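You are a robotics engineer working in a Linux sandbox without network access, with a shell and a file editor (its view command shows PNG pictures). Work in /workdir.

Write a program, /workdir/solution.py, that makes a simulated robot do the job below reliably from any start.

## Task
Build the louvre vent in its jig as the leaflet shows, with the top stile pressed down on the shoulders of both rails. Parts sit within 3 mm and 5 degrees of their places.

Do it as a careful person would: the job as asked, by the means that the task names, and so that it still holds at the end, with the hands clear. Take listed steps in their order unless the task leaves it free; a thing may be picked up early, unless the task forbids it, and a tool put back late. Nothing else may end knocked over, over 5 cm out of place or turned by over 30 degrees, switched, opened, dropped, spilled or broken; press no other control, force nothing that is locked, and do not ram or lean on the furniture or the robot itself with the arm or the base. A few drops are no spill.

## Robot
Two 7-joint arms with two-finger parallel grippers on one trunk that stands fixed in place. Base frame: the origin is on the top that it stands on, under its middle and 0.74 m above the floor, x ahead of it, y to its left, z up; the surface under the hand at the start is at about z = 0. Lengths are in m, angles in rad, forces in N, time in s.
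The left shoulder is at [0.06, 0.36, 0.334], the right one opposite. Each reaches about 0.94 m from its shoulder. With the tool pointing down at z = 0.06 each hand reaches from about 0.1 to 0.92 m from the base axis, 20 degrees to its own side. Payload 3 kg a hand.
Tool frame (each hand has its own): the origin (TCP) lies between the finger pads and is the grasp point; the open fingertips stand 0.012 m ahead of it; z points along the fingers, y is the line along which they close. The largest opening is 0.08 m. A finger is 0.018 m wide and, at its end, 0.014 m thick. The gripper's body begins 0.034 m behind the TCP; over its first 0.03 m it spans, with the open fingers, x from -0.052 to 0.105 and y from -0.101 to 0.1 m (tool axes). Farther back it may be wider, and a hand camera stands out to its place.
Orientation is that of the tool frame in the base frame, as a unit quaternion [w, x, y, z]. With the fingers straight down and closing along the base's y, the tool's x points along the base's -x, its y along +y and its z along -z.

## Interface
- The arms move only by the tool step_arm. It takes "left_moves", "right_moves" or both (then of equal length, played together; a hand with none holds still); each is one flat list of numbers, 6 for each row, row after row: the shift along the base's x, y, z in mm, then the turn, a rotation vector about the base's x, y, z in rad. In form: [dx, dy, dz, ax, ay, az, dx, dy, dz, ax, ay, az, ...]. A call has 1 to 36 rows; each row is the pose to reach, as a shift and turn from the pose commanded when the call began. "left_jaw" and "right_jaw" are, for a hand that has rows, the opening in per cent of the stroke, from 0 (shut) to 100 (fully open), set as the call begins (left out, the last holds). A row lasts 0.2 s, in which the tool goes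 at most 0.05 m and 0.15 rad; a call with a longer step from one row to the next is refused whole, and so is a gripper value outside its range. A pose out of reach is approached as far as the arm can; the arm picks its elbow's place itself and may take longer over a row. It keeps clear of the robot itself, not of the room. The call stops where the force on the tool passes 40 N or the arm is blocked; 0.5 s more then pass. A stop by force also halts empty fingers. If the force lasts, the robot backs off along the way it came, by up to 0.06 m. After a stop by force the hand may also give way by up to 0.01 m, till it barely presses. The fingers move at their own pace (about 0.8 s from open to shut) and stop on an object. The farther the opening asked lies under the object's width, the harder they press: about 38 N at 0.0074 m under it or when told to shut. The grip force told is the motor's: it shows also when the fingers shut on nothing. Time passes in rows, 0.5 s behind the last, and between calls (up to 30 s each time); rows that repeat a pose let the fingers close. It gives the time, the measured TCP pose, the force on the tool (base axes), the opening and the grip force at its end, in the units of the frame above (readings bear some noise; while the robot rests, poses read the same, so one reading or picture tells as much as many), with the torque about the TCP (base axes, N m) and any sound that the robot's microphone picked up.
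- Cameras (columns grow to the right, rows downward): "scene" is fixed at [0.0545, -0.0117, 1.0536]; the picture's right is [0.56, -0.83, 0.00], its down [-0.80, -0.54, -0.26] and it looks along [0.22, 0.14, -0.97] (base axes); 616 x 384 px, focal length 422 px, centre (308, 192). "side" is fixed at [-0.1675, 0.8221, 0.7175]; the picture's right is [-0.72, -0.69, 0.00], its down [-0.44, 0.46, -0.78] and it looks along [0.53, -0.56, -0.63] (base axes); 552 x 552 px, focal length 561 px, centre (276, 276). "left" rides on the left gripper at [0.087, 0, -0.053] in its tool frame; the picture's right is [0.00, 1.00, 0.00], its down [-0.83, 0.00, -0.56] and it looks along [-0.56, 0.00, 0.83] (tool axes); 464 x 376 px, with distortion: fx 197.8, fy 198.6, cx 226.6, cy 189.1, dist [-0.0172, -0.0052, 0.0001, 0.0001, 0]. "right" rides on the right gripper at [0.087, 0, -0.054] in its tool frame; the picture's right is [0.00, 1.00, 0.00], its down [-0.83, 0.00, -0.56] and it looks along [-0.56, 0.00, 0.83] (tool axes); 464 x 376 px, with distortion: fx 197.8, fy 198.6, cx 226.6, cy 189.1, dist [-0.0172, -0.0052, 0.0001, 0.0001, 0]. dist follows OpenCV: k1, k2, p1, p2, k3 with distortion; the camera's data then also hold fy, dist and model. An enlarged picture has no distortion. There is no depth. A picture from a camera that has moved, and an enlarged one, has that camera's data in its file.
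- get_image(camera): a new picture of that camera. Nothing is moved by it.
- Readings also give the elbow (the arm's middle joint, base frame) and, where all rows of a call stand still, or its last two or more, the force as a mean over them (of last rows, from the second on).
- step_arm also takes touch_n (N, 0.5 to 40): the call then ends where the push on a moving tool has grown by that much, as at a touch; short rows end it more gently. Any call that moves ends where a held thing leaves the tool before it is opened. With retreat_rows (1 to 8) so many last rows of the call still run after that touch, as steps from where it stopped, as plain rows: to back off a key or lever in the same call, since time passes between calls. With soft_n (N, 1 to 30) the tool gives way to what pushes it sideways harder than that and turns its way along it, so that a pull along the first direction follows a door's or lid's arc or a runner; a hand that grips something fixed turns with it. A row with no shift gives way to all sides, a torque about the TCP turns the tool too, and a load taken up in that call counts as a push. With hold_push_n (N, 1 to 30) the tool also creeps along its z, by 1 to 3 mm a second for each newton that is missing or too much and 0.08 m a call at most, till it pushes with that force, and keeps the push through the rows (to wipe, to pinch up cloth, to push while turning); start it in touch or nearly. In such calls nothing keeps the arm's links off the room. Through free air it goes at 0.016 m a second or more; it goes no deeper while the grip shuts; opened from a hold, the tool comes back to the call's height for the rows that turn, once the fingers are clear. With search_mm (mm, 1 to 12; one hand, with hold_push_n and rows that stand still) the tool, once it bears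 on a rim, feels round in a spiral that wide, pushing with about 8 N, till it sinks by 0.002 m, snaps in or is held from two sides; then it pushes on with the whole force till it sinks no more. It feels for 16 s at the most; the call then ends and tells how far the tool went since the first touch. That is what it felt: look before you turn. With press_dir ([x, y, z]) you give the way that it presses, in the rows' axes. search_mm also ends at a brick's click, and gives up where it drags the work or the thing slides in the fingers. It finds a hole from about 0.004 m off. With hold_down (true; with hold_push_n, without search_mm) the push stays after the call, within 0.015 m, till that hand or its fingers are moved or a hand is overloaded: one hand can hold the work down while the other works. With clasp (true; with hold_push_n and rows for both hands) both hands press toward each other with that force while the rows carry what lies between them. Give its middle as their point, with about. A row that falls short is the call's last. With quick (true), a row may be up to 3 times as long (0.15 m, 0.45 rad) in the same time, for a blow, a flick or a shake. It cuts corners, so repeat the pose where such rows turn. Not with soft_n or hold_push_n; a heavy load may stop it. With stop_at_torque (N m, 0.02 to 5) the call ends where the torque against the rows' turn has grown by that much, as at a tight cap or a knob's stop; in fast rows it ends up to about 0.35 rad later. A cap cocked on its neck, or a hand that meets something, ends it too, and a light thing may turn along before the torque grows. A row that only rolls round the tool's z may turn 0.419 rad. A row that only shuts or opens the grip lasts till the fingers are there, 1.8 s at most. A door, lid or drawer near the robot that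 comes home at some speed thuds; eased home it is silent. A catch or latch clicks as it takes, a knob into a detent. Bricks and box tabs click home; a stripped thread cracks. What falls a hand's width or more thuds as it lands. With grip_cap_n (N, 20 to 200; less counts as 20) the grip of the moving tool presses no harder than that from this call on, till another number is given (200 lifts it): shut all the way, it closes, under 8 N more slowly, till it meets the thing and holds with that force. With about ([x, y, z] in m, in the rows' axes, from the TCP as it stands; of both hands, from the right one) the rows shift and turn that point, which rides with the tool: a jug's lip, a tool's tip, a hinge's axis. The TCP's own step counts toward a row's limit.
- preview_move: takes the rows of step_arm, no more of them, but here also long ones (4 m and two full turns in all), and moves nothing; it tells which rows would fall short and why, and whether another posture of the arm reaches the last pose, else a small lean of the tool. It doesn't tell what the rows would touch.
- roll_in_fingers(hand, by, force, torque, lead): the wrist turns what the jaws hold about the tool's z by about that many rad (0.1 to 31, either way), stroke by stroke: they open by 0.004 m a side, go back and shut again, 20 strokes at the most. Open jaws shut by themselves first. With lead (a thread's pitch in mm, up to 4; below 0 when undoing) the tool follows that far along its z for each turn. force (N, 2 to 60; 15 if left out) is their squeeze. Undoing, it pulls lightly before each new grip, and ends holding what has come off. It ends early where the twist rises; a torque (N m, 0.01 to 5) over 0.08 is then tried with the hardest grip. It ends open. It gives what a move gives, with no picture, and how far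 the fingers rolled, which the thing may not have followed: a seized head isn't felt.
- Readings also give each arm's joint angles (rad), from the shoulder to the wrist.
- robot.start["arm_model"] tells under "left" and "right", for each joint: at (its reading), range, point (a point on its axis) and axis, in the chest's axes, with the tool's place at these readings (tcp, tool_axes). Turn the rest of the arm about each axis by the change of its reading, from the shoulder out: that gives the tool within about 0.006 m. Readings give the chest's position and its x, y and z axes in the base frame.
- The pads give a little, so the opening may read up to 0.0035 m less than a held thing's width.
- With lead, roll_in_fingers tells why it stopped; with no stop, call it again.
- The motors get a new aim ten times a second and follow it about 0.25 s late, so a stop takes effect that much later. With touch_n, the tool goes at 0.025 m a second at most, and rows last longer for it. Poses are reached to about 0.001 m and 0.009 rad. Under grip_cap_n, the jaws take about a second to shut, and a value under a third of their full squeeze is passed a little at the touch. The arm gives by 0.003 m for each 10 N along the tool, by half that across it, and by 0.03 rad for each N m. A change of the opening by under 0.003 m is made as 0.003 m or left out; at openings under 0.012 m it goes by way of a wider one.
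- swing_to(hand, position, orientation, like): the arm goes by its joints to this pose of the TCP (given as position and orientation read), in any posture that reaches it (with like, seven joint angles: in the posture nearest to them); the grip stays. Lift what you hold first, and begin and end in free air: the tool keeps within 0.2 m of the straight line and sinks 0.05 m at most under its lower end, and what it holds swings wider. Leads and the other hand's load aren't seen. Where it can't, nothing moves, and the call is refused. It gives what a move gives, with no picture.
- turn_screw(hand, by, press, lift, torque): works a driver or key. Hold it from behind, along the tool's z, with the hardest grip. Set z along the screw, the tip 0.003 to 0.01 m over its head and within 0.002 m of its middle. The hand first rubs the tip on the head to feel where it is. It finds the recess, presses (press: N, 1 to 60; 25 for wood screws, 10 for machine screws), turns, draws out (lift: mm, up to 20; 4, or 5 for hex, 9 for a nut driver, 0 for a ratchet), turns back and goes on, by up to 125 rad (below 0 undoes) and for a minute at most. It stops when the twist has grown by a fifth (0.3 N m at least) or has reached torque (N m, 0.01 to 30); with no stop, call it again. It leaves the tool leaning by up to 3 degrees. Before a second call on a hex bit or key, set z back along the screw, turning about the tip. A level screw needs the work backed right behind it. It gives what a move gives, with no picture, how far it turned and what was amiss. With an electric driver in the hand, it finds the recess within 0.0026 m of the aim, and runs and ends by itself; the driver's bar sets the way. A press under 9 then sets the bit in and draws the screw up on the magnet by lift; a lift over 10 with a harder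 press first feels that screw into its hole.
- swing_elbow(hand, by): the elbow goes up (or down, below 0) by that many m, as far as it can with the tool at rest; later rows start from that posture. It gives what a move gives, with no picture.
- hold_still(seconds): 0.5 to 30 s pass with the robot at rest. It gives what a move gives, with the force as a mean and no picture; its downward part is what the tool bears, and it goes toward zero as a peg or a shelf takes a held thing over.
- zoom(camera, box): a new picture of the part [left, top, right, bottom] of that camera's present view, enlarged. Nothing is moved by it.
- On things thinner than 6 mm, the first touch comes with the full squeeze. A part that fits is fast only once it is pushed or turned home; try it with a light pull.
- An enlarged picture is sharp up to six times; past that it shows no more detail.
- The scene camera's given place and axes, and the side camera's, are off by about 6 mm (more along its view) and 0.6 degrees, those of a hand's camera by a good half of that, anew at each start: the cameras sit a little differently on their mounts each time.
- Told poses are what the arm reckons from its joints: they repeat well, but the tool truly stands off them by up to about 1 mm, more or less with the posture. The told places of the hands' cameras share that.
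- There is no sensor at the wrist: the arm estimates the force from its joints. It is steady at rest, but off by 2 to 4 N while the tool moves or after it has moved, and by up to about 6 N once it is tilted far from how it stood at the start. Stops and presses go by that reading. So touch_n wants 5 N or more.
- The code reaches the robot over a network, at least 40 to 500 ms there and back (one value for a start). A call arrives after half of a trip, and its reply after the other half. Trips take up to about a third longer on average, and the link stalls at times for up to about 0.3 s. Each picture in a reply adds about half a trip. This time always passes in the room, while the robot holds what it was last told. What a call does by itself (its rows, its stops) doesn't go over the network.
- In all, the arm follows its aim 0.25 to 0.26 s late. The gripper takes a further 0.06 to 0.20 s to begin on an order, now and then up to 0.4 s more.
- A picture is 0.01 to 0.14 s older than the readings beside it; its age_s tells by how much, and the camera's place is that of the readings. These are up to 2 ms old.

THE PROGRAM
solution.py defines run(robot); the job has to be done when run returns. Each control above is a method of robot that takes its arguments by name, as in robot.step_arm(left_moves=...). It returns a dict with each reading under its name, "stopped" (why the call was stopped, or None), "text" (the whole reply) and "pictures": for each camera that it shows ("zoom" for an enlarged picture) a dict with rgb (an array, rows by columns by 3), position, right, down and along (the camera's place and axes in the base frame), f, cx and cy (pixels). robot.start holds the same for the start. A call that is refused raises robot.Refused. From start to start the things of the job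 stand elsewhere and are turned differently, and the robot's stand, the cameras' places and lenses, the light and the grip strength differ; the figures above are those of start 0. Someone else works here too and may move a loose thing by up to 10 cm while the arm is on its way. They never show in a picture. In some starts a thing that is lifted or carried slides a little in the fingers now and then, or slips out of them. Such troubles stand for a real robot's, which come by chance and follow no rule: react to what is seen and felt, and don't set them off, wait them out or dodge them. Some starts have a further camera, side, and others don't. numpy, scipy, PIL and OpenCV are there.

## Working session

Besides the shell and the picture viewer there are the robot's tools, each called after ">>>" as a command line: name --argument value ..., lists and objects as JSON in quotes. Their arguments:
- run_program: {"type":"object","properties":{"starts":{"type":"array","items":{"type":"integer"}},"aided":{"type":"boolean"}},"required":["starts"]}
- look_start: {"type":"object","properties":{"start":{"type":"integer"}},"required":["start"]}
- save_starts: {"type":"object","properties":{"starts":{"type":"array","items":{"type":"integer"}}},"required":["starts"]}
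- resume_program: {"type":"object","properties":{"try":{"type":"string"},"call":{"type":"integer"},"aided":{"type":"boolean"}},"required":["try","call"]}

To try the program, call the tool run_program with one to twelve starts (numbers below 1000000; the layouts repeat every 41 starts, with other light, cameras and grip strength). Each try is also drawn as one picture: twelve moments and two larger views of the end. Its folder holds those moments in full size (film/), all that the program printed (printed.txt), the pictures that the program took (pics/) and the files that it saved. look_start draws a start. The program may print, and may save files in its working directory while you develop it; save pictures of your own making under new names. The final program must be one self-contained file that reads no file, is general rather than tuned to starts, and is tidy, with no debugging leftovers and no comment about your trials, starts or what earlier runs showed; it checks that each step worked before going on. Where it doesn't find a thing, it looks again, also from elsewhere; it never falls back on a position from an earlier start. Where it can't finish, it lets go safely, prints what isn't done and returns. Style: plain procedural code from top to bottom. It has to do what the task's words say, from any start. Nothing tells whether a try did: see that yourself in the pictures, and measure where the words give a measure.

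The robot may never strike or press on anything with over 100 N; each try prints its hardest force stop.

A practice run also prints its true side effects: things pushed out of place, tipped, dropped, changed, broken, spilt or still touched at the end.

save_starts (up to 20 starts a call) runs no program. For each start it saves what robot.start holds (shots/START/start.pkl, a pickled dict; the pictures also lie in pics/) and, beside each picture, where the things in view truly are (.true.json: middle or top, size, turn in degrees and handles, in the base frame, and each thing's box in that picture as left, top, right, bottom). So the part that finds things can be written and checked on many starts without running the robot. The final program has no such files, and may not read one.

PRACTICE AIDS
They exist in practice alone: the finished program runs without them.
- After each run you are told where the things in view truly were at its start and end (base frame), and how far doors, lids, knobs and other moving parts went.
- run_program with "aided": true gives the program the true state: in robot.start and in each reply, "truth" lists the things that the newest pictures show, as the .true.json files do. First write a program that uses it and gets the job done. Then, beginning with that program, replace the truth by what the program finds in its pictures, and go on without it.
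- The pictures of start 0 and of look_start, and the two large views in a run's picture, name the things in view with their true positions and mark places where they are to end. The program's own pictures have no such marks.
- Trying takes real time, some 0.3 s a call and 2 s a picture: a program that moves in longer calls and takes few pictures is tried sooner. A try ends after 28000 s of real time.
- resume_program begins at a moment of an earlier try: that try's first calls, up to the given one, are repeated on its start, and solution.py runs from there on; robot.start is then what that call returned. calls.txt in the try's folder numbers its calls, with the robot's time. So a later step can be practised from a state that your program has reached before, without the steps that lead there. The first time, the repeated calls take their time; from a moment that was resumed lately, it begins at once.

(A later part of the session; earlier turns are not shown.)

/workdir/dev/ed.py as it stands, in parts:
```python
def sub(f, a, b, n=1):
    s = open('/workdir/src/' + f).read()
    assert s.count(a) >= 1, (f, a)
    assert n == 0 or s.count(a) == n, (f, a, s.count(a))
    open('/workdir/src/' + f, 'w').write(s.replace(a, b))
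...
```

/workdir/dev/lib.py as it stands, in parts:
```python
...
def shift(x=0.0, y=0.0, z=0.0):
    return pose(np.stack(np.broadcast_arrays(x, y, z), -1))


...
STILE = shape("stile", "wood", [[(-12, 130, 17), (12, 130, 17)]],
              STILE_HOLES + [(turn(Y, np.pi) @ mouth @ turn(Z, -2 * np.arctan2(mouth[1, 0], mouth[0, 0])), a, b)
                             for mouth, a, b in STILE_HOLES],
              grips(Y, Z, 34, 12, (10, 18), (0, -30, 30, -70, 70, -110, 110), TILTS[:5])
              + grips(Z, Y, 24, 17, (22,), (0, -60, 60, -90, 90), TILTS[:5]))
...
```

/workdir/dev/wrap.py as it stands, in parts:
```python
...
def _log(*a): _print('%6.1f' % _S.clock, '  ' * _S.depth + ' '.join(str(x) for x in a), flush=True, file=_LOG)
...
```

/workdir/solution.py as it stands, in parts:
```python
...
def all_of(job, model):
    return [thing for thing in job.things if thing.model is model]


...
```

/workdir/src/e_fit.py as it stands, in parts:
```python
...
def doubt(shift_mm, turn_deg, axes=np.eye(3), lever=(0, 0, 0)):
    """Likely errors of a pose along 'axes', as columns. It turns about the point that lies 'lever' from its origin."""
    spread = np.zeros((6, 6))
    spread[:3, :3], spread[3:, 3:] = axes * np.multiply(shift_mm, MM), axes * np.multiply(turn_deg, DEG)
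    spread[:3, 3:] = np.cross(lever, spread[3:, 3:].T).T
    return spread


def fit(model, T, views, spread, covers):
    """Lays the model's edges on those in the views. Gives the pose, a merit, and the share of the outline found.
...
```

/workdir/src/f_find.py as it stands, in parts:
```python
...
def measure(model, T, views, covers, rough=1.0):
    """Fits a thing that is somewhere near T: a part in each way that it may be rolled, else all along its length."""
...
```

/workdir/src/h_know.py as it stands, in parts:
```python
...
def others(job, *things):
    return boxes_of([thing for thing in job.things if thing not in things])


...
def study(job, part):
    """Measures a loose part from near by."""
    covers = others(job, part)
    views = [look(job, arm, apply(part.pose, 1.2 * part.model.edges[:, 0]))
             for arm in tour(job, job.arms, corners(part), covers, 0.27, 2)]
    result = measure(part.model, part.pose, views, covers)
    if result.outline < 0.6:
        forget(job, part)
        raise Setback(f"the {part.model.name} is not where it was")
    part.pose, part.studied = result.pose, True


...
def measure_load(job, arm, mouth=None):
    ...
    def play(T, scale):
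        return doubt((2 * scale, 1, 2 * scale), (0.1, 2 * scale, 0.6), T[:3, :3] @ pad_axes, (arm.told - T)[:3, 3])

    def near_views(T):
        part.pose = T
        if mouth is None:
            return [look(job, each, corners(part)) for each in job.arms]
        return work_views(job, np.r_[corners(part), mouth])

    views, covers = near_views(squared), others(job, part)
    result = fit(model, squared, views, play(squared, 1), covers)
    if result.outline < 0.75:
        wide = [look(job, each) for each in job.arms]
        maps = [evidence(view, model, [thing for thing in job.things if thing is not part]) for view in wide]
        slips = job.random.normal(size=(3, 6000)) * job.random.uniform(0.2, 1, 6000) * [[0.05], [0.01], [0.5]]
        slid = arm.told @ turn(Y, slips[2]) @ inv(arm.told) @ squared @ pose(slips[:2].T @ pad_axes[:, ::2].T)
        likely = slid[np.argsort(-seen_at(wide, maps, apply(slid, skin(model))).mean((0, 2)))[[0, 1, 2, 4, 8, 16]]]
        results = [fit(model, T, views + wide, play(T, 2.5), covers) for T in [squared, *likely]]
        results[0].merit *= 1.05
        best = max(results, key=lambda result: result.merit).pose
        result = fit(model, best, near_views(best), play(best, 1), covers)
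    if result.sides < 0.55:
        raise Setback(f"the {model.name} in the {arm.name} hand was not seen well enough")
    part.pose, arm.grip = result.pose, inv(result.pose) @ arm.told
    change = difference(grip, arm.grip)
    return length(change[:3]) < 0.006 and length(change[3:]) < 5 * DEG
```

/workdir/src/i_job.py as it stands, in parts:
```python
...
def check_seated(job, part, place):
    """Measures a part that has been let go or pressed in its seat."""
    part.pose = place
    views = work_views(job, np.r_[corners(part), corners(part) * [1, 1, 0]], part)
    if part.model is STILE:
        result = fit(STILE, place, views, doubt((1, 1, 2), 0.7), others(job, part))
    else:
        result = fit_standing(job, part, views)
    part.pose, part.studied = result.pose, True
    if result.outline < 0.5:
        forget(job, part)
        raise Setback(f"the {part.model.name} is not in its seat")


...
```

```bash
cd /workdir; ls dev; cat dev/wrap.py; cat build.sh; ls runs | tail -30; cat dev/t_find.py
```

```text
__pycache__
cal.pkl
col.py
ed.py
find_out.txt
grid.py
leaf_out.txt
leaf_out2.txt
lg.sh
lib.py
measure.py
measure2.py
mk_cache.py
mont.py
p1_geom.py
p2_arm.py
p3_fit.py
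plan_a.txt
plan_b.txt
plan_c.txt
plan_d.txt
probe_self.py
solution_dev33.py
summ.py
survey_cache.pkl
surveys.py
t_body.py
t_cal.py
t_cal2.py
t_dbg.py
t_find.py
t_find0.py
t_ik.py
t_jig.py
t_jig2.py
t_leaf.py
t_leaf2.py
t_leaf3.py
t_leaf4.py
t_leaf5.py
t_like.py
t_park.py
t_park2.py
t_plan.py
t_post.py
t_put.py
t_put2.py
t_r27.py
t_rack.py
t_route.py
t_route2.py
t_sheet.py
t_sheet2.py
t_swings.py
t_views.py
topdown.py
truth.py
unused.py
world.py
wrap.py
wrapl.py
x1.py
x2.py
x3.py
x4.py
x5.py
x6.py
x_common.py
x_models.py


# ======== development wrapper
import time as _t, pickle as _p, functools as _f
np.set_printoptions(precision=1, suppress=True, linewidth=220)
_S = Record(job=None, n=0, depth=0, clock=0.0, truth=[], calls=0)
_SW = []; _RF = []; _LOG = open('log.txt', 'w'); _print = print
def _log(*a): _print('%6.1f' % _S.clock, '  ' * _S.depth + ' '.join(str(x) for x in a), flush=True, file=_LOG)
def print(*a): _log('PRINT', *a); _print('%.0f' % _S.clock, *a)
def _mm(v): return np.round(np.asarray(v) * 1000, 1)
_note = note
def note(job, reply):
    _S.job, _S.clock = job, reply['clock']
    if reply.get('stopped') and 'as much as was asked' not in reply['stopped']: _log('STOP', reply['stopped'], 'gaps', reply['left_finger_gap'], reply['right_finger_gap'])
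    _note(job, reply)
def _true(model, T):
    key = {'stile': 'stile', 'rail': 'vent rail', 'slat': 'louvre slat'}.get(model.name)
    c = [np.array(t['centre']) for t in _S.truth if key and key in t['name']]
    return '' if not c else 'true-err %s' % _mm(T[:3, 3] - min(c, key=lambda p: length(p - T[:3, 3])))
def _draw(view, model, T, covers):
    im = np.clip(view.rgb * 150, 0, 255).astype(np.uint8)[..., ::-1].copy()
    pts = visible_samples(model, T, view, covers)[0]
    for p in project(view, apply(T, pts))[0]: cv2.circle(im, tuple(np.round(p * 4).astype(int).tolist()), 3, (0, 255, 255), -1, cv2.LINE_AA, 2)
    return im
def _save(tag, views, model, T, covers):
    _S.n += 1
    if views: cv2.imwrite('f%03d_%s.jpg' % (_S.n, tag), np.hstack([_draw(v, model, T, covers) for v in views[:3]]))
    return 'f%03d' % _S.n
_fit = fit
def fit(model, T, views, spread, covers):
    r = _fit(model, T, views, spread, covers)
    import sys
    fr = sys._getframe(1); names = []
    while fr and len(names) < 4: names.append(fr.f_code.co_name); fr = fr.f_back
    if not set(names) & {'measure', 'find', 'find_in_rack'}:
        who = [n for n in names if n not in ('fit_standing', '<listcomp>', '<genexpr>')][0]
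        d = difference(T, r.pose)
        tag = _save(who + '_' + model.name, views, model, r.pose, covers) if who != 'work_views' or length(d[:3]) > 0.002 else ''
        if tag and r.outline < 0.7: _p.dump((model.name, T, [dict(v.__dict__, arm=v.arm.name, rgb=v.rgb.astype(np.float16)) for v in views], spread, covers), open(tag + '.pkl', 'wb'))
        if tag: _log('fit', who, model.name, tag, 'out %.2f sides %.2f n %d merit %.0f' % (r.outline, r.sides, r.count, r.merit), 'd', _mm(d[:3]), d[3:] / DEG, _true(model, r.pose) if who != 'work_views' else '')
    return r
_measure = measure
def measure(model, T, views, covers, rough=1.0):
    r = _measure(model, T, views, covers, rough)
    if rough == 1.0: _log('measure', model.name, _save('study', views, model, r.pose, covers), 'out %.2f sides %.2f merit %.0f' % (r.outline, r.sides, r.merit), _mm(r.pose[:3, 3]), 'up', r.pose[2, :3], _true(model, r.pose))
    return r
_feel = feel
def feel(job, arm, goal, force=8.0, step=0.005):
    r = _feel(job, arm, goal, force, step)
    if job.stopped or r > 0.002: _log('feel', arm.name, 'F', force, 'short', _mm(r), 'at', _mm(arm.told[:3, 3]), 'force', arm.force, 'load', _mm(arm.load.pose[:3, 3]) if arm.load else '')
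    return r
def _traced(name, show):
    fn = globals()[name]
    def inner(*a, **k):
        _log(name, show(*a)); _S.depth += 1
        try: return fn(*a, **k)
        finally: _S.depth -= 1
    globals()[name] = inner
def _g(T): return '%s z%s y%s' % (_mm(T[:3, 3]), T[:3, 2], T[:3, 1])
_traced('survey', lambda job, s: s)
_traced('study', lambda job, part: part.model.name)
_traced('pick', lambda job, part, plan: '%s %s at %s grip %s cost %.1f' % (plan.arm.name, part.model.name, _mm(part.pose[:3, 3]), _g(part.model.grips[plan.given]), plan.cost))
_traced('hand_over', lambda job, part, plan: '%s %s grip %s cost %.1f' % (plan.arm.name, part.model.name, _g(part.model.grips[plan.taken]), plan.cost))
_traced('put', lambda job, part, step, plan: '%s %s cost %.1f' % (plan.arm.name, step.name, plan.cost))
_traced('drag', lambda job, part, plan: '%s %s %s cost %.1f' % (plan.arm.name, part.model.name, _mm(plan.slide[:3, 3]), plan.cost))
_traced('press', lambda job, part, seat: '%s proud %s' % (part.model.name, _mm(part.pose[2, 3] - seat[2, 3])))
_traced('wiggle', lambda job, arm: arm.name)
_traced('set_down', lambda job, arm: arm.name)
_close_on = close_on
def close_on(job, arm, part, number):
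    _close_on(job, arm, part, number); _log('closed', arm.name, 'gap', _mm(arm.opening), 'of', _mm(arm.width))
_calibrate = calibrate
def calibrate(job, views):
    _calibrate(job, views); _log('calibrated jig', _mm(job.jig.pose[:3, 3]), [_mm(difference(np.eye(4), a.correction)) for a in job.arms], 'parked', [_mm(difference(a.correction, a.parked_correction)) for a in job.arms])
_find_missing = find_missing
def find_missing(job, views):
    before = list(job.things); t = _t.process_time()
    _p.dump(([dict(v.__dict__, arm=v.arm.name) for v in views], [(t_.model.name, t_.pose) for t_ in job.things]), open('views%04d.pkl' % _S.clock, 'wb')) if job.calibrated and len(job.things) > 1 else None
    _find_missing(job, views)
    _log('found (%.0f s)' % (_t.process_time() - t), '; '.join('%s %s' % (x.model.name, _mm(x.pose[:3, 3]).round()) for x in job.things if x not in before and job.calibrated), 'missing', [m.name for m in missing(job)])
_run = run
def run(robot):
    class R:
        start, Refused = robot.start, robot.Refused
        def __getattr__(self, n):
            def call(**k):
                _S.calls += 1
                job = _S.job
                if n == 'swing_to':
                    arm = [a for a in job.arms if a.name == k['hand']][0]; q0, t0 = arm.joints.copy(), _S.clock
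                try: r = getattr(robot, n)(**k)
                except robot.Refused as e:
                    if n == 'swing_to':
                        _RF.append(dict(arm=arm.name, q0=q0, like=np.array(k['like']), other=arm.other.joints, t=t0, opening=arm.opening, oopening=arm.other.opening, text=str(e)))
                        _p.dump(_RF, open('refused.pkl', 'wb'))
                    raise
                if n == 'swing_to':
                    q1, like = np.array(r[arm.name + '_joint angles']), np.array(k['like'])
                    way = tool_at(arm, np.linspace(q0, like, 30))[:, :3, 3]
                    _SW.append(dict(arm=arm.name, q0=q0, like=like, q1=q1, t0=t0, t1=r['clock'], text=r['text'][:300], stopped=r.get('stopped'), path=length(np.diff(way, axis=0)).sum(), load=arm.load.model.name if arm.load else None,
                                    grip=arm.grip, opening=arm.opening, other=arm.other.joints, things=[(x.model.name, x.pose) for x in job.things] if r.get('stopped') else None))
                    _p.dump(_SW, open('swings.pkl', 'wb'))
                    if np.abs(q1 - like).max() > 0.05: _log('SWING', arm.name, 'off', np.round(q1 - like, 2).tolist())
                t = r.get('truth')
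                if t: _S.truth = t['things'] if isinstance(t, dict) else t
                return r
            return call
    t0 = _t.time(); _run(R())
    print('cpu %.0f s' % _t.process_time(), 'real %.0f s' % (_t.time() - t0), 'calls', _S.calls)
#!/bin/sh
cd /workdir/src && cat [a-z]_*.py > ../dev/lib.py && cd .. && python3 -m py_compile dev/lib.py && if [ "$1" = final ]; then cp dev/lib.py solution.py; else cat dev/lib.py dev/wrap.py > solution.py; fi
033_start49
033_start50
033_start53
033_start54
033_start57
033_start63
033_start83
033_start84
033_start85
033_start86
034_start109
035_start109
036_start109
037_start109
038_start100
038_start101
038_start102
038_start103
038_start87
038_start88
038_start89
038_start92
038_start93
038_start96
038_start97
038_start99
039_start59
039_start80
039_start87
039_start93
import sys,time
from surveys import *
np.seterr(all='ignore'); np.set_printoptions(precision=0,suppress=True,linewidth=200)
for run in sys.argv[1:] or RUNS:
  for corrected in (False,True):
    job,views=survey_views(run,corrected); true=job.things; t=time.time()
    job.things,job.jig=([true[0]],true[0]) if corrected else ([],None)
    job.calibrated=corrected; find_missing(job,views)
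    err=[(x.model.name,min(length((x.pose-y.pose)[:3,3]) for y in true if y.model is x.model)*1000) for x in job.things]
    print(run,corrected,'missing',[m.name for m in missing(job)],'max err %.1f'%max(e for n,e in err),[(n,round(e)) for n,e in err if e>7],'%.0f s'%(time.time()-t),flush=True)
```

```bash
cd /workdir; grep -v "fit work_views" runs/039_start87/log.txt | cut -c1-200 | head -120; ls runs/039_start87 | head -30
```

```text
   2.2 survey False
  28.1 found (36 s)  missing []
  66.0 fit calibrate jig f001 out 0.95 sides 0.95 n 61 merit 110 d [-2.1 -7.5 -6.1] [-0.1 -0.   0. ] 
  69.1 fit calibrate jig f002 out 0.96 sides 0.96 n 79 merit 154 d [-1.4 -5.2 -5.3] [ 0.4 -0.3  0.3] 
  72.7 fit calibrate jig f003 out 0.95 sides 0.95 n 145 merit 201 d [-1.  -7.4 -4.9] [ 0.1 -0.2  0.2] 
  76.7 fit calibrate jig f004 out 0.97 sides 0.97 n 101 merit 138 d [-0.6 -4.3 -7.4] [ 0.1 -0.  -0.1] 
  86.0 SWING right off [0.06, -0.0, -0.06, -0.0, 0.0, 0.0, -0.01]
  87.7 fit calibrate jig f005 out 0.98 sides 0.98 n 137 merit 196 d [  2.8 -10.4  -0.5] [-0.2  0.2  0.4] 
  87.7 SWING right off [-0.12, -0.0, 0.11, 0.0, 0.01, -0.0, -0.0]
  91.0 fit calibrate jig f006 out 0.88 sides 0.88 n 112 merit 157 d [-0.2 -3.7  0.9] [-0.2 -0.5  0.2] 
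  91.0 SWING right off [-0.12, 0.0, 0.12, -0.0, 0.01, 0.01, -0.0]
  95.1 fit calibrate jig f007 out 0.98 sides 0.98 n 118 merit 185 d [-4.3 -6.6  0.7] [ 0.5 -0.4  0.2] 
  98.1 fit calibrate jig f008 out 0.87 sides 0.87 n 116 merit 169 d [-7.8 -3.2 -4.8] [0.4 0.1 0.3] 
 103.7 fit calibrate jig f009 out 0.94 sides 0.94 n 147 merit 200 d [-0.6 -0.4  0.3] [-0.   0.1  0. ] 
 103.7 fit calibrate jig f010 out 0.94 sides 0.94 n 142 merit 199 d [-0.1  1.4  1.7] [ 0.2 -0.1  0.1] 
 103.7 found (30 s) slat rack [ 411. -299.   -0.]; slat [ 368. -246.   85.]; slat [ 454. -349.   84.]; slat [ 452. -248.   85.]; slat [ 369. -298.   84.]; slat [ 453. -298.   85.]; slat [ 369. -353.  
 103.7 calibrated jig [335.7  -0.2   0. ] [array([ 0.6, -0.8,  0.4,  4. ,  1.6, -3.5]), array([-1.5,  1. ,  7.8,  1.7, -5.9, -2.2])] parked [array([ 0.1, -0. , -0.2,  0.7,  0.5,  1.8]), array([ 0.1, -
 103.7 study stile
 137.8   SWING left off [0.07, 0.0, -0.07, -0.0, -0.0, -0.01, 0.0]
 140.0   measure stile f011 out 0.66 sides 0.81 merit 243 [415.3 -53.   11.5] up [0. 0. 1.] 
 140.0 pick right stile at [415.3 -53.   11.5] grip [ 0.  0. 14.] z[ 0.  0. -1.] y[0. 1. 0.] cost 2.0
 154.3   fit look_again stile f012 out 0.93 sides 0.93 n 100 merit 131 d [-0.1 -0.8  0.8] [0.1 0.  0.1] 
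 161.7   closed right gap 33.8 of 34.0
 164.9   fit measure_load stile f013 out 0.96 sides 0.96 n 150 merit 191 d [-0.1  0.5  0. ] [-0.  -0.   0.3] 
 164.9 put right the bottom stile cost 0.6
 168.8   fit measure_load stile f014 out 0.96 sides 0.96 n 156 merit 206 d [-0.3  0.1 -0.3] [-0.1  0.   0.2] 
 172.4   fit measure_load stile f015 out 0.91 sides 0.94 n 191 merit 224 d [-0.4 -0.4  0.1] [0.1 0.  0.1] 
 176.5   feel right F 18 short 17.7 at [335.9  -0.9  43.4] force [-0.9  0.5 -1.9] load [335.5  -0.6  28.7]
 176.5   wiggle right
 183.2   feel right F 15 short 17.2 at [335.7  -0.8  42.9] force [-1.3 -1.   1.1] load [335.3  -0.5  28.2]
 183.2   wiggle right
 190.1   feel right F 15 short 16.4 at [336.2  -0.4  42.1] force [-0.5 -0.5 -1.6] load [335.8  -0.1  27.4]
 194.4   fit check_seated stile f016 out 0.97 sides 0.97 n 226 merit 261 d [0.3 0.4 1.8] [ 2.6  0.  -0.1] 
 194.4 pick right stile at [336.    0.3  29.2] grip [ 0.  0. 14.] z[ 0.  0. -1.] y[0. 1. 0.] cost 1.5
 200.0   fit look_again stile f017 out 0.93 sides 0.93 n 100 merit 122 d [0.5 0.  0.1] [0.3 0.  0. ] 
 206.7   closed right gap 33.8 of 34.0
 209.8   fit measure_load stile f018 out 0.88 sides 0.94 n 195 merit 221 d [-0.1 -0.2 -0.1] [ 0.2 -0.   0.1] 
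 209.8 put right the bottom stile cost 0.7
 213.2   fit measure_load stile f019 out 0.96 sides 0.96 n 155 merit 194 d [-0.2  0.1  0.5] [-0.2  0.  -0. ] 
 217.0   fit measure_load stile f020 out 0.91 sides 0.94 n 189 merit 220 d [-0.1 -0.2 -0.5] [ 0.2 -0.  -0.1] 
 221.2   feel right F 18 short 17.9 at [335.7   0.7  42.9] force [-0.2 -1.7  2.2] load [335.6   0.3  28.9]
 221.2   wiggle right
 227.9   feel right F 15 short 17.6 at [335.7   0.4  42.6] force [-1.  -1.2  0.7] load [335.6  -0.   28.6]
 227.9   wiggle right
 234.9   feel right F 15 short 16.9 at [336.2   0.4  41.9] force [ 0.3 -1.1  0. ] load [336.1  -0.   27.9]
 239.0   fit check_seated stile f021 out 0.97 sides 0.97 n 225 merit 258 d [0.2 0.4 1.3] [2.6 0.  0. ] 
 239.0 pick right stile at [335.8   0.2  29.2] grip [ 0.  0. 14.] z[ 0.  0. -1.] y[0. 1. 0.] cost 1.5
 244.8   fit look_again stile f022 out 0.93 sides 0.93 n 101 merit 125 d [0.4 0.1 0.2] [0.3 0.  0.1] 
 251.3   closed right gap 33.8 of 34.0
 254.4   fit measure_load stile f023 out 0.88 sides 0.94 n 192 merit 215 d [ 0.1  0.1 -0.5] [ 0.2 -0.   0.3] 
 254.4 put right the bottom stile cost 0.7
 257.9   fit measure_load stile f024 out 0.95 sides 0.95 n 157 merit 205 d [-0.5  0.  -0.1] [-0.   0.   0.1] 
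 261.4   fit measure_load stile f025 out 0.91 sides 0.94 n 190 merit 219 d [-0.4 -0.3  0.2] [ 0.  -0.   0.1] 
 265.7   feel right F 18 short 18.0 at [335.7   0.1  43.3] force [-0.8 -0.9 -0.2] load [335.3   0.2  29. ]
 265.7   wiggle right
 272.5   feel right F 15 short 17.6 at [336.3  -0.5  42.9] force [-0.1  0.1 -1.3] load [335.9  -0.4  28.6]
 272.5   wiggle right
 279.3   feel right F 15 short 16.9 at [336.4   0.2  42.2] force [-1.6 -1.  -0.7] load [336.    0.3  27.9]
 283.4   fit check_seated stile f026 out 0.97 sides 0.97 n 225 merit 260 d [0.2 0.3 1.3] [ 2.6  0.1 -0. ] 
 283.4 pick right stile at [335.8   0.2  29.2] grip [ 0.  0. 14.] z[ 0.  0. -1.] y[0. 1. 0.] cost 2.1
 289.6   fit look_again stile f027 out 0.92 sides 0.92 n 100 merit 124 d [0.2 0.1 0. ] [0.3 0.  0.1] 
 296.1   closed right gap 33.8 of 34.0
 299.3   fit measure_load stile f028 out 0.88 sides 0.94 n 195 merit 213 d [ 0.1 -0.1 -0. ] [ 0.2 -0.   0.3] 
 299.3 put right the bottom stile cost 0.9
 299.3   SWING right off [-0.09, 0.0, 0.09, 0.0, -0.03, -0.0, 0.02]
 302.6   fit measure_load stile f029 out 0.98 sides 0.98 n 191 merit 221 d [-0.2  0.3 -0.2] [ 0.  -0.   0.2] 
 306.2   fit measure_load stile f030 out 0.91 sides 0.94 n 190 merit 222 d [-0.2 -0.2  0.2] [-0.1  0.   0. ] 
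 310.0   feel right F 18 short 18.0 at [336.2  -0.5  43.3] force [-0.4  1.3  0.7] load [336.   -0.2  29. ]
 310.0   wiggle right
 316.7   feel right F 15 short 17.3 at [335.4  -0.5  42.6] force [-1.2 -1.5 -0.2] load [335.2  -0.3  28.3]
 316.7   wiggle right
 323.6   feel right F 15 short 16.6 at [336.2  -0.7  41.9] force [ 0.  -1.2  0. ] load [336.1  -0.5  27.6]
 327.9   fit check_seated stile f031 out 0.96 sides 0.96 n 225 merit 255 d [ 0.3 -0.1  1.6] [2.6 0.  0. ] 
 327.9 pick right stile at [336.   -0.2  29.2] grip [-30.   0.  14.] z[ 0.  0. -1.] y[0. 1. 0.] cost 2.9
 333.5   SWING right off [-0.05, 0.0, 0.05, 0.0, -0.01, -0.0, 0.0]
 334.5   fit look_again stile f032 out 0.63 sides 0.77 n 108 merit 102 d [0.5 0.  0.2] [0.3 0.  0. ] 
 341.0   closed right gap 33.8 of 34.0
 344.2   fit measure_load stile f033 out 0.83 sides 0.83 n 209 merit 192 d [-0.1 -0.2 -0.3] [ 0.1 -0.   0.2] 
 344.2 put right the bottom stile cost 1.2
 347.2   fit measure_load stile f034 out 0.81 sides 0.81 n 164 merit 168 d [-0.4  0.5  0.1] [-0.2  0.  -0. ] 
 350.8   fit measure_load stile f035 out 0.83 sides 0.83 n 203 merit 192 d [-0.2 -0.1 -0.1] [ 0.2  0.  -0. ] 
 354.8   feel right F 18 short 16.3 at [336.2 -30.4  41.2] force [-2.2  0.9  0.2] load [336.   -0.2  27.4]
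 354.8   wiggle right
 361.4   feel right F 15 short 15.8 at [335.4 -30.2  40.7] force [-1.1 -0.2 -0.2] load [335.3  -0.   26.8]
 361.4   wiggle right
 368.2   feel right F 15 short 15.6 at [335.5 -30.2  40.5] force [ 0.3  1.  -1.9] load [335.3  -0.   26.5]
 372.5   fit check_seated stile f036 out 0.84 sides 0.84 n 256 merit 237 d [-0.2 -0.2  2.6] [ 2.6  0.1 -0. ] 
 372.5 pick right stile at [335.5  -0.3  29.1] grip [ 0.   0.  15.9] z[-0.3  0.  -1. ] y[0. 1. 0.] cost 3.0
 379.1   fit look_again stile f037 out 0.89 sides 0.89 n 98 merit 116 d [0.2 0.3 0.1] [0.2 0.  0.2] 
 385.4   closed right gap 33.8 of 34.0
 388.6   fit measure_load stile f038 out 0.88 sides 0.91 n 158 merit 185 d [-0.  -0.  -0.1] [ 0.2 -0.   0.2] 
 388.6 put right the bottom stile cost 2.1
 388.6   SWING right off [-0.06, 0.0, 0.06, -0.0, -0.02, 0.01, 0.01]
 392.2   fit measure_load stile f039 out 0.88 sides 0.91 n 156 merit 187 d [-0.  -0.5 -0.1] [-0.  -0.  -0.1] 
 395.7   fit measure_load stile f040 out 0.91 sides 0.92 n 156 merit 187 d [-0.4  0.3  0.2] [ 0.  -0.   0.1] 
 399.9   feel right F 18 short 18.0 at [336.1   0.2  44.8] force [-0.5  0.8 -0.7] load [335.7  -0.   29. ]
 399.9   wiggle right
 406.7   feel right F 15 short 17.6 at [336.4   0.2  44.4] force [-0.4  0.3 -0.8] load [336.   -0.1  28.6]
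 406.7   wiggle right
 408.1     STOP stopped in row 5 (right hand): the force on the tool passed its limit at 231 N (the readings are from after the stop); the commanded pose is now the measured one gaps 0.0801 0.0338
 411.0   feel right F 15 short 16.3 at [336.3   1.6  43. ] force [-1.7 -0.1 -2.1] load [335.9   1.4  27.2]
 415.1   fit check_seated stile f041 out 0.95 sides 0.95 n 188 merit 224 d [0.4 2.8 2.3] [2.4 0.  0.1] 
 415.1 pick right stile at [336.1   2.6  29.5] grip [ 0.  0. 14.] z[ 0.  0. -1.] y[0. 1. 0.] cost 2.2
 421.9   fit look_again stile f042 out 0.92 sides 0.92 n 100 merit 123 d [ 0.5  0.1 -0.1] [0.4 0.  0. ] 
 428.8   closed right gap 33.8 of 34.0
 432.0   fit measure_load stile f043 out 0.88 sides 0.94 n 195 merit 218 d [ 0.1 -0.3 -0.2] [ 0.4 -0.   0. ] 
 432.0 put right the bottom stile cost 0.9
 432.0   SWING right off [-0.09, 0.01, 0.08, -0.0, -0.03, 0.01, 0.03]
 435.1   fit measure_load stile f044 out 0.94 sides 0.94 n 157 merit 205 d [-0.1  0.3 -0.1] [ 0.1 -0.  -0. ] 
 438.8   fit measure_load stile f045 out 0.91 sides 0.94 n 190 merit 221 d [-0.4 -0.1  0.2] [-0.1  0.  -0.2] 
 443.1   feel right F 18 short 17.8 at [336.4   0.   43. ] force [-0.2  0.1 -0.3] load [336.    0.2  28.8]
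 443.1   wiggle right
 449.9   feel right F 15 short 17.0 at [336.6  -0.   42.2] force [-0.2  1.7  0.3] load [336.2   0.2  28. ]
 449.9   wiggle right
 456.6   feel right F 15 short 16.1 at [336.3  -0.4  41.3] force [ 0.   1.4 -0.6] load [335.9  -0.2  27.1]
 460.8   fit check_seated stile f046 out 0.98 sides 0.98 n 223 merit 266 d [ 0.3 -0.8  2. ] [ 2.6 -0.   0.1] 
 460.8 pick right stile at [336.   -1.   29.2] grip [ 0.  0. 14.] z[ 0.  0. -1.] y[ 0. -1.  0.] cost 2.8
 471.6   fit look_again stile f047 out 0.59 sides 0.88 n 101 merit 132 d [ 0.4  0.2 -0.1] [ 0.2 -0.   0. ] 
 478.3   closed right gap 33.8 of 34.0
 481.5   fit measure_load stile f048 out 0.88 sides 0.92 n 162 merit 216 d [-0.   0.7  0.2] [ 0.1 -0.   0.2] 
calls.txt
f001_calibrate_jig.jpg
f002_calibrate_jig.jpg
f003_calibrate_jig.jpg
f004_calibrate_jig.jpg
f005_calibrate_jig.jpg
f006_calibrate_jig.jpg
f007_calibrate_jig.jpg
f008_calibrate_jig.jpg
f009_calibrate_jig.jpg
f010_calibrate_jig.jpg
f011_study.jpg
f012_look_again_stile.jpg
f013_measure_load_stile.jpg
f014_measure_load_stile.jpg
f015_measure_load_stile.jpg
f016_check_seated_stile.jpg
f017_look_again_stile.jpg
f018_measure_load_stile.jpg
f019_measure_load_stile.jpg
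f020_measure_load_stile.jpg
f021_check_seated_stile.jpg
f022_look_again_stile.jpg
f023_measure_load_stile.jpg
f024_measure_load_stile.jpg
f025_measure_load_stile.jpg
f026_check_seated_stile.jpg
f027_look_again_stile.jpg
f028_measure_load_stile.jpg
f029_measure_load_stile.jpg
```

View /workdir/runs/039_start87/f015_measure_load_stile.jpg

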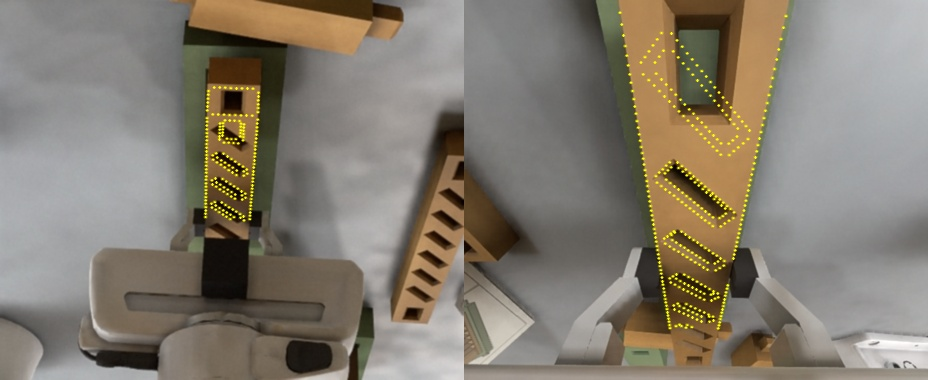

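View /workdir/runs/039_start87/f016_check_seated_stile.jpg

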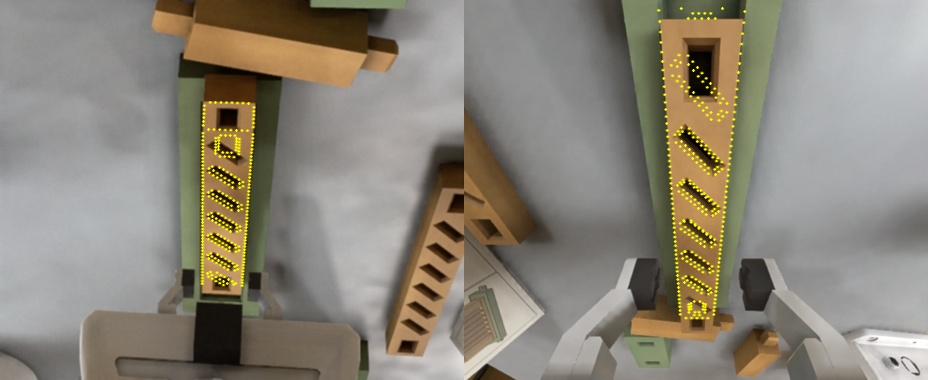

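```bash
cd /workdir; cp -r src src_v39; python3 - <<'EOF'
import sys; sys.path.insert(0,'dev')
from ed import *
s=open('src/e_fit.py').read()
s=s.rstrip('\n')+'''


def fit_by_slots(model, T, views, spread, covers):
    """A fit that also tries a stile one slot farther each way, since it looks much the same there."""
    offsets = (0, -0.03, 0.03) if model is STILE else (0,)
    results = [fit(model, T @ shift(x), views, spread, covers) for x in offsets]
    results[0].merit *= 1.03
    return max(results, key=lambda result: result.merit)
'''
open('src/e_fit.py','w').write(s)
sub('h_know.py','''    result = measure(part.model, part.pose, views, covers)
    if result.outline < 0.6:''','''    result = measure(part.model, part.pose, views, covers)
    if part.model is STILE:
        result = fit_by_slots(STILE, result.pose, views, doubt((1, 1, 0.2), (0.1, 0.1, 0.5)), covers)
    if result.outline < 0.6:''')
sub('h_know.py','''    result = fit(model, squared, views, play(squared, 1), covers)''','''    result = fit_by_slots(model, squared, views, play(squared, 1), covers)''')
sub('h_know.py','''        result = fit(model, best, near_views(best), play(best, 1), covers)''','''        result = fit_by_slots(model, best, near_views(best), play(best, 1), covers)''')
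sub('i_job.py','''        result = fit(STILE, place, views, doubt((1, 1, 2), 0.7), others(job, part))''','''        result = fit_by_slots(STILE, place, views, doubt((1, 1, 2), 0.7), others(job, part))''')
EOF
cat dev/ed.py; tail -5 src/e_fit.py; head -5 src/f_find.py
```

```text
def sub(f, a, b, n=1):
    s = open('/workdir/src/' + f).read()
    assert s.count(a) >= 1, (f, a)
    assert n == 0 or s.count(a) == n, (f, a, s.count(a))
    open('/workdir/src/' + f, 'w').write(s.replace(a, b))
def cut(f, a, b, new):
    s = open('/workdir/src/' + f).read()
    i = s.index(a); j = s.index(b, i) if b else len(s)
    open('/workdir/src/' + f, 'w').write(s[:i] + new + s[j:])
    """A fit that also tries a stile one slot farther each way, since it looks much the same there."""
    offsets = (0, -0.03, 0.03) if model is STILE else (0,)
    results = [fit(model, T @ shift(x), views, spread, covers) for x in offsets]
    results[0].merit *= 1.03
    return max(results, key=lambda result: result.merit)


# ---------------------------------------------------------------- finding things

def masked(view, boxes):
```

```bash
cd /workdir; grep -c fit_by_slots src/*.py; sed -i "s/if n not in ('fit_standing', '<listcomp>', '<genexpr>')/if n not in ('fit_standing', 'fit_by_slots', '<listcomp>', '<genexpr>')/" dev/wrap.py; sed -i "s/while fr and len(names) < 4/while fr and len(names) < 5/" dev/wrap.py; ./build.sh
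cat > dev/inject.py <<'EOF'
_calibrate2 = calibrate
def calibrate(job, views):
    _calibrate2(job, views)
    for k, part in enumerate(all_of(job, STILE)):
        part.pose = part.pose @ shift(0.03 if k else -0.03)
_study2 = study
def study(job, part):
    _study2(job, part)
    if part.model is STILE and not getattr(job, 'injected', 0):
        job.injected = 1; part.pose = part.pose @ shift(0.03); _log('INJECT after study')
EOF
cat dev/inject.py >> solution.py; python3 -m py_compile solution.py
```

```text
src/a_geom.py:0
src/b_kit.py:0
src/c_arm.py:0
src/d_plan.py:0
src/e_fit.py:1
src/f_find.py:0
src/g_act.py:0
src/h_know.py:3
src/i_job.py:1
```

>>> run_program --starts '[87,80,59]'

```text
start 87: the program ran to its end; ended at 707 s after 354 calls; force stops 0; side effects: none; picture: runs/040_start87/film.png
truly, at the start (base frame, m): slotted stile middle [0.413, -0.023, 0.012], turned -87.0 degrees; slotted stile middle [0.511, -0.084, 0.012], turned -90.0 degrees; vent rail middle [0.234, 0.327, 0.017], turned 169.0 degrees; vent rail middle [0.363, 0.19, 0.019], turned -102.0 degrees; louvre slat middle [0.368, -0.246, 0.085], turned 0.0 degrees; louvre slat middle [0.368, -0.298, 0.085], turned 0.0 degrees; louvre slat middle [0.368, -0.354, 0.085], turned 0.0 degrees; louvre slat middle [0.452, -0.25, 0.085], turned 0.0 degrees; louvre slat middle [0.452, -0.298, 0.085], turned 0.0 degrees; louvre slat middle [0.452, -0.35, 0.085], turned 0.0 degrees; leaflet middle [0.652, 0.002, 0.133], turned -91.0 degrees
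truly, at the end (base frame, m): slotted stile middle [0.335, 0.0, 0.024], turned -90.0 degrees; slotted stile middle [0.335, 0.0, 0.158], turned -90.0 degrees; vent rail middle [0.335, -0.112, 0.091], turned 90.0 degrees; vent rail middle [0.335, 0.111, 0.091], turned 90.0 degrees; louvre slat middle [0.335, 0.075, 0.091], turned -45.0 degrees; louvre slat middle [0.335, 0.015, 0.091], turned -45.0 degrees; louvre slat middle [0.335, -0.045, 0.091], turned -45.0 degrees; louvre slat middle [0.335, 0.045, 0.091], turned -45.0 degrees; louvre slat middle [0.335, -0.015, 0.091], turned -45.0 degrees; louvre slat middle [0.335, -0.075, 0.091], turned -45.0 degrees
707 The vent is built.
707 cpu 184 s real 1016 s calls 354

start 80: the program ran to its end; ended at 944 s after 415 calls; force stops 0; side effects: none; picture: runs/040_start80/film.png
truly, at the start (base frame, m): slotted stile middle [0.364, 0.003, 0.012], turned -84.0 degrees; slotted stile middle [0.438, -0.042, 0.012], turned -86.0 degrees; vent rail middle [0.56, 0.259, 0.017], turned 111.0 degrees; vent rail middle [0.307, 0.231, 0.017], turned -150.0 degrees; louvre slat middle [0.318, -0.246, 0.085], turned 0.0 degrees; louvre slat middle [0.318, -0.298, 0.085], turned 0.0 degrees; louvre slat middle [0.318, -0.354, 0.085], turned 0.0 degrees; louvre slat middle [0.402, -0.25, 0.085], turned 0.0 degrees; louvre slat middle [0.402, -0.298, 0.085], turned 0.0 degrees; louvre slat middle [0.402, -0.35, 0.085], turned 0.0 degrees; leaflet middle [0.61, -0.022, 0.133], turned -93.0 degrees
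truly, at the end (base frame, m): slotted stile middle [0.285, 0.0, 0.024], turned -90.0 degrees; slotted stile middle [0.285, 0.0, 0.158], turned -90.0 degrees; vent rail middle [0.285, 0.112, 0.091], turned 90.0 degrees; vent rail middle [0.285, -0.112, 0.091], turned -90.0 degrees; louvre slat middle [0.285, 0.075, 0.091], turned -45.0 degrees; louvre slat middle [0.285, 0.015, 0.091], turned -45.0 degrees; louvre slat middle [0.285, -0.045, 0.091], turned -45.0 degrees; louvre slat middle [0.285, 0.045, 0.091], turned -45.0 degrees; louvre slat middle [0.285, -0.015, 0.091], turned -45.0 degrees; louvre slat middle [0.285, -0.075, 0.091], turned -45.0 degrees
320 the slat slipped out of the left hand
372 the slat did not come up
603 the rail slipped out of the right hand
944 The vent is built.
944 cpu 181 s real 1326 s calls 415

start 59: the program ran to its end; ended at 863 s after 393 calls; force stops 0; side effects: none; picture: runs/040_start59/film.png
truly, at the start (base frame, m): slotted stile middle [0.374, -0.036, 0.012], turned -98.0 degrees; slotted stile middle [0.495, -0.015, 0.012], turned -86.0 degrees; vent rail middle [0.489, 0.273, 0.017], turned -174.0 degrees; vent rail middle [0.208, 0.233, 0.017], turned 9.0 degrees; louvre slat middle [0.318, -0.246, 0.085], turned 0.0 degrees; louvre slat middle [0.318, -0.298, 0.085], turned 0.0 degrees; louvre slat middle [0.318, -0.354, 0.085], turned 0.0 degrees; louvre slat middle [0.402, -0.25, 0.085], turned 0.0 degrees; louvre slat middle [0.402, -0.298, 0.085], turned 0.0 degrees; louvre slat middle [0.402, -0.35, 0.085], turned 0.0 degrees; leaflet middle [0.634, 0.0, 0.133], turned -90.0 degrees
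truly, at the end (base frame, m): slotted stile middle [0.285, 0.0, 0.024], turned -90.0 degrees; slotted stile middle [0.285, 0.0, 0.158], turned -90.0 degrees; vent rail middle [0.285, 0.112, 0.091], turned -90.0 degrees; vent rail middle [0.285, -0.112, 0.091], turned 90.0 degrees; louvre slat middle [0.285, 0.075, 0.091], turned -45.0 degrees; louvre slat middle [0.285, 0.015, 0.091], turned -45.0 degrees; louvre slat middle [0.285, -0.045, 0.091], turned -45.0 degrees; louvre slat middle [0.285, 0.045, 0.091], turned -45.0 degrees; louvre slat middle [0.285, -0.015, 0.091], turned -45.0 degrees; louvre slat middle [0.285, -0.075, 0.091], turned -45.0 degrees
609 the rails did not go in
863 The vent is built.
863 cpu 180 s real 1246 s calls 393
```

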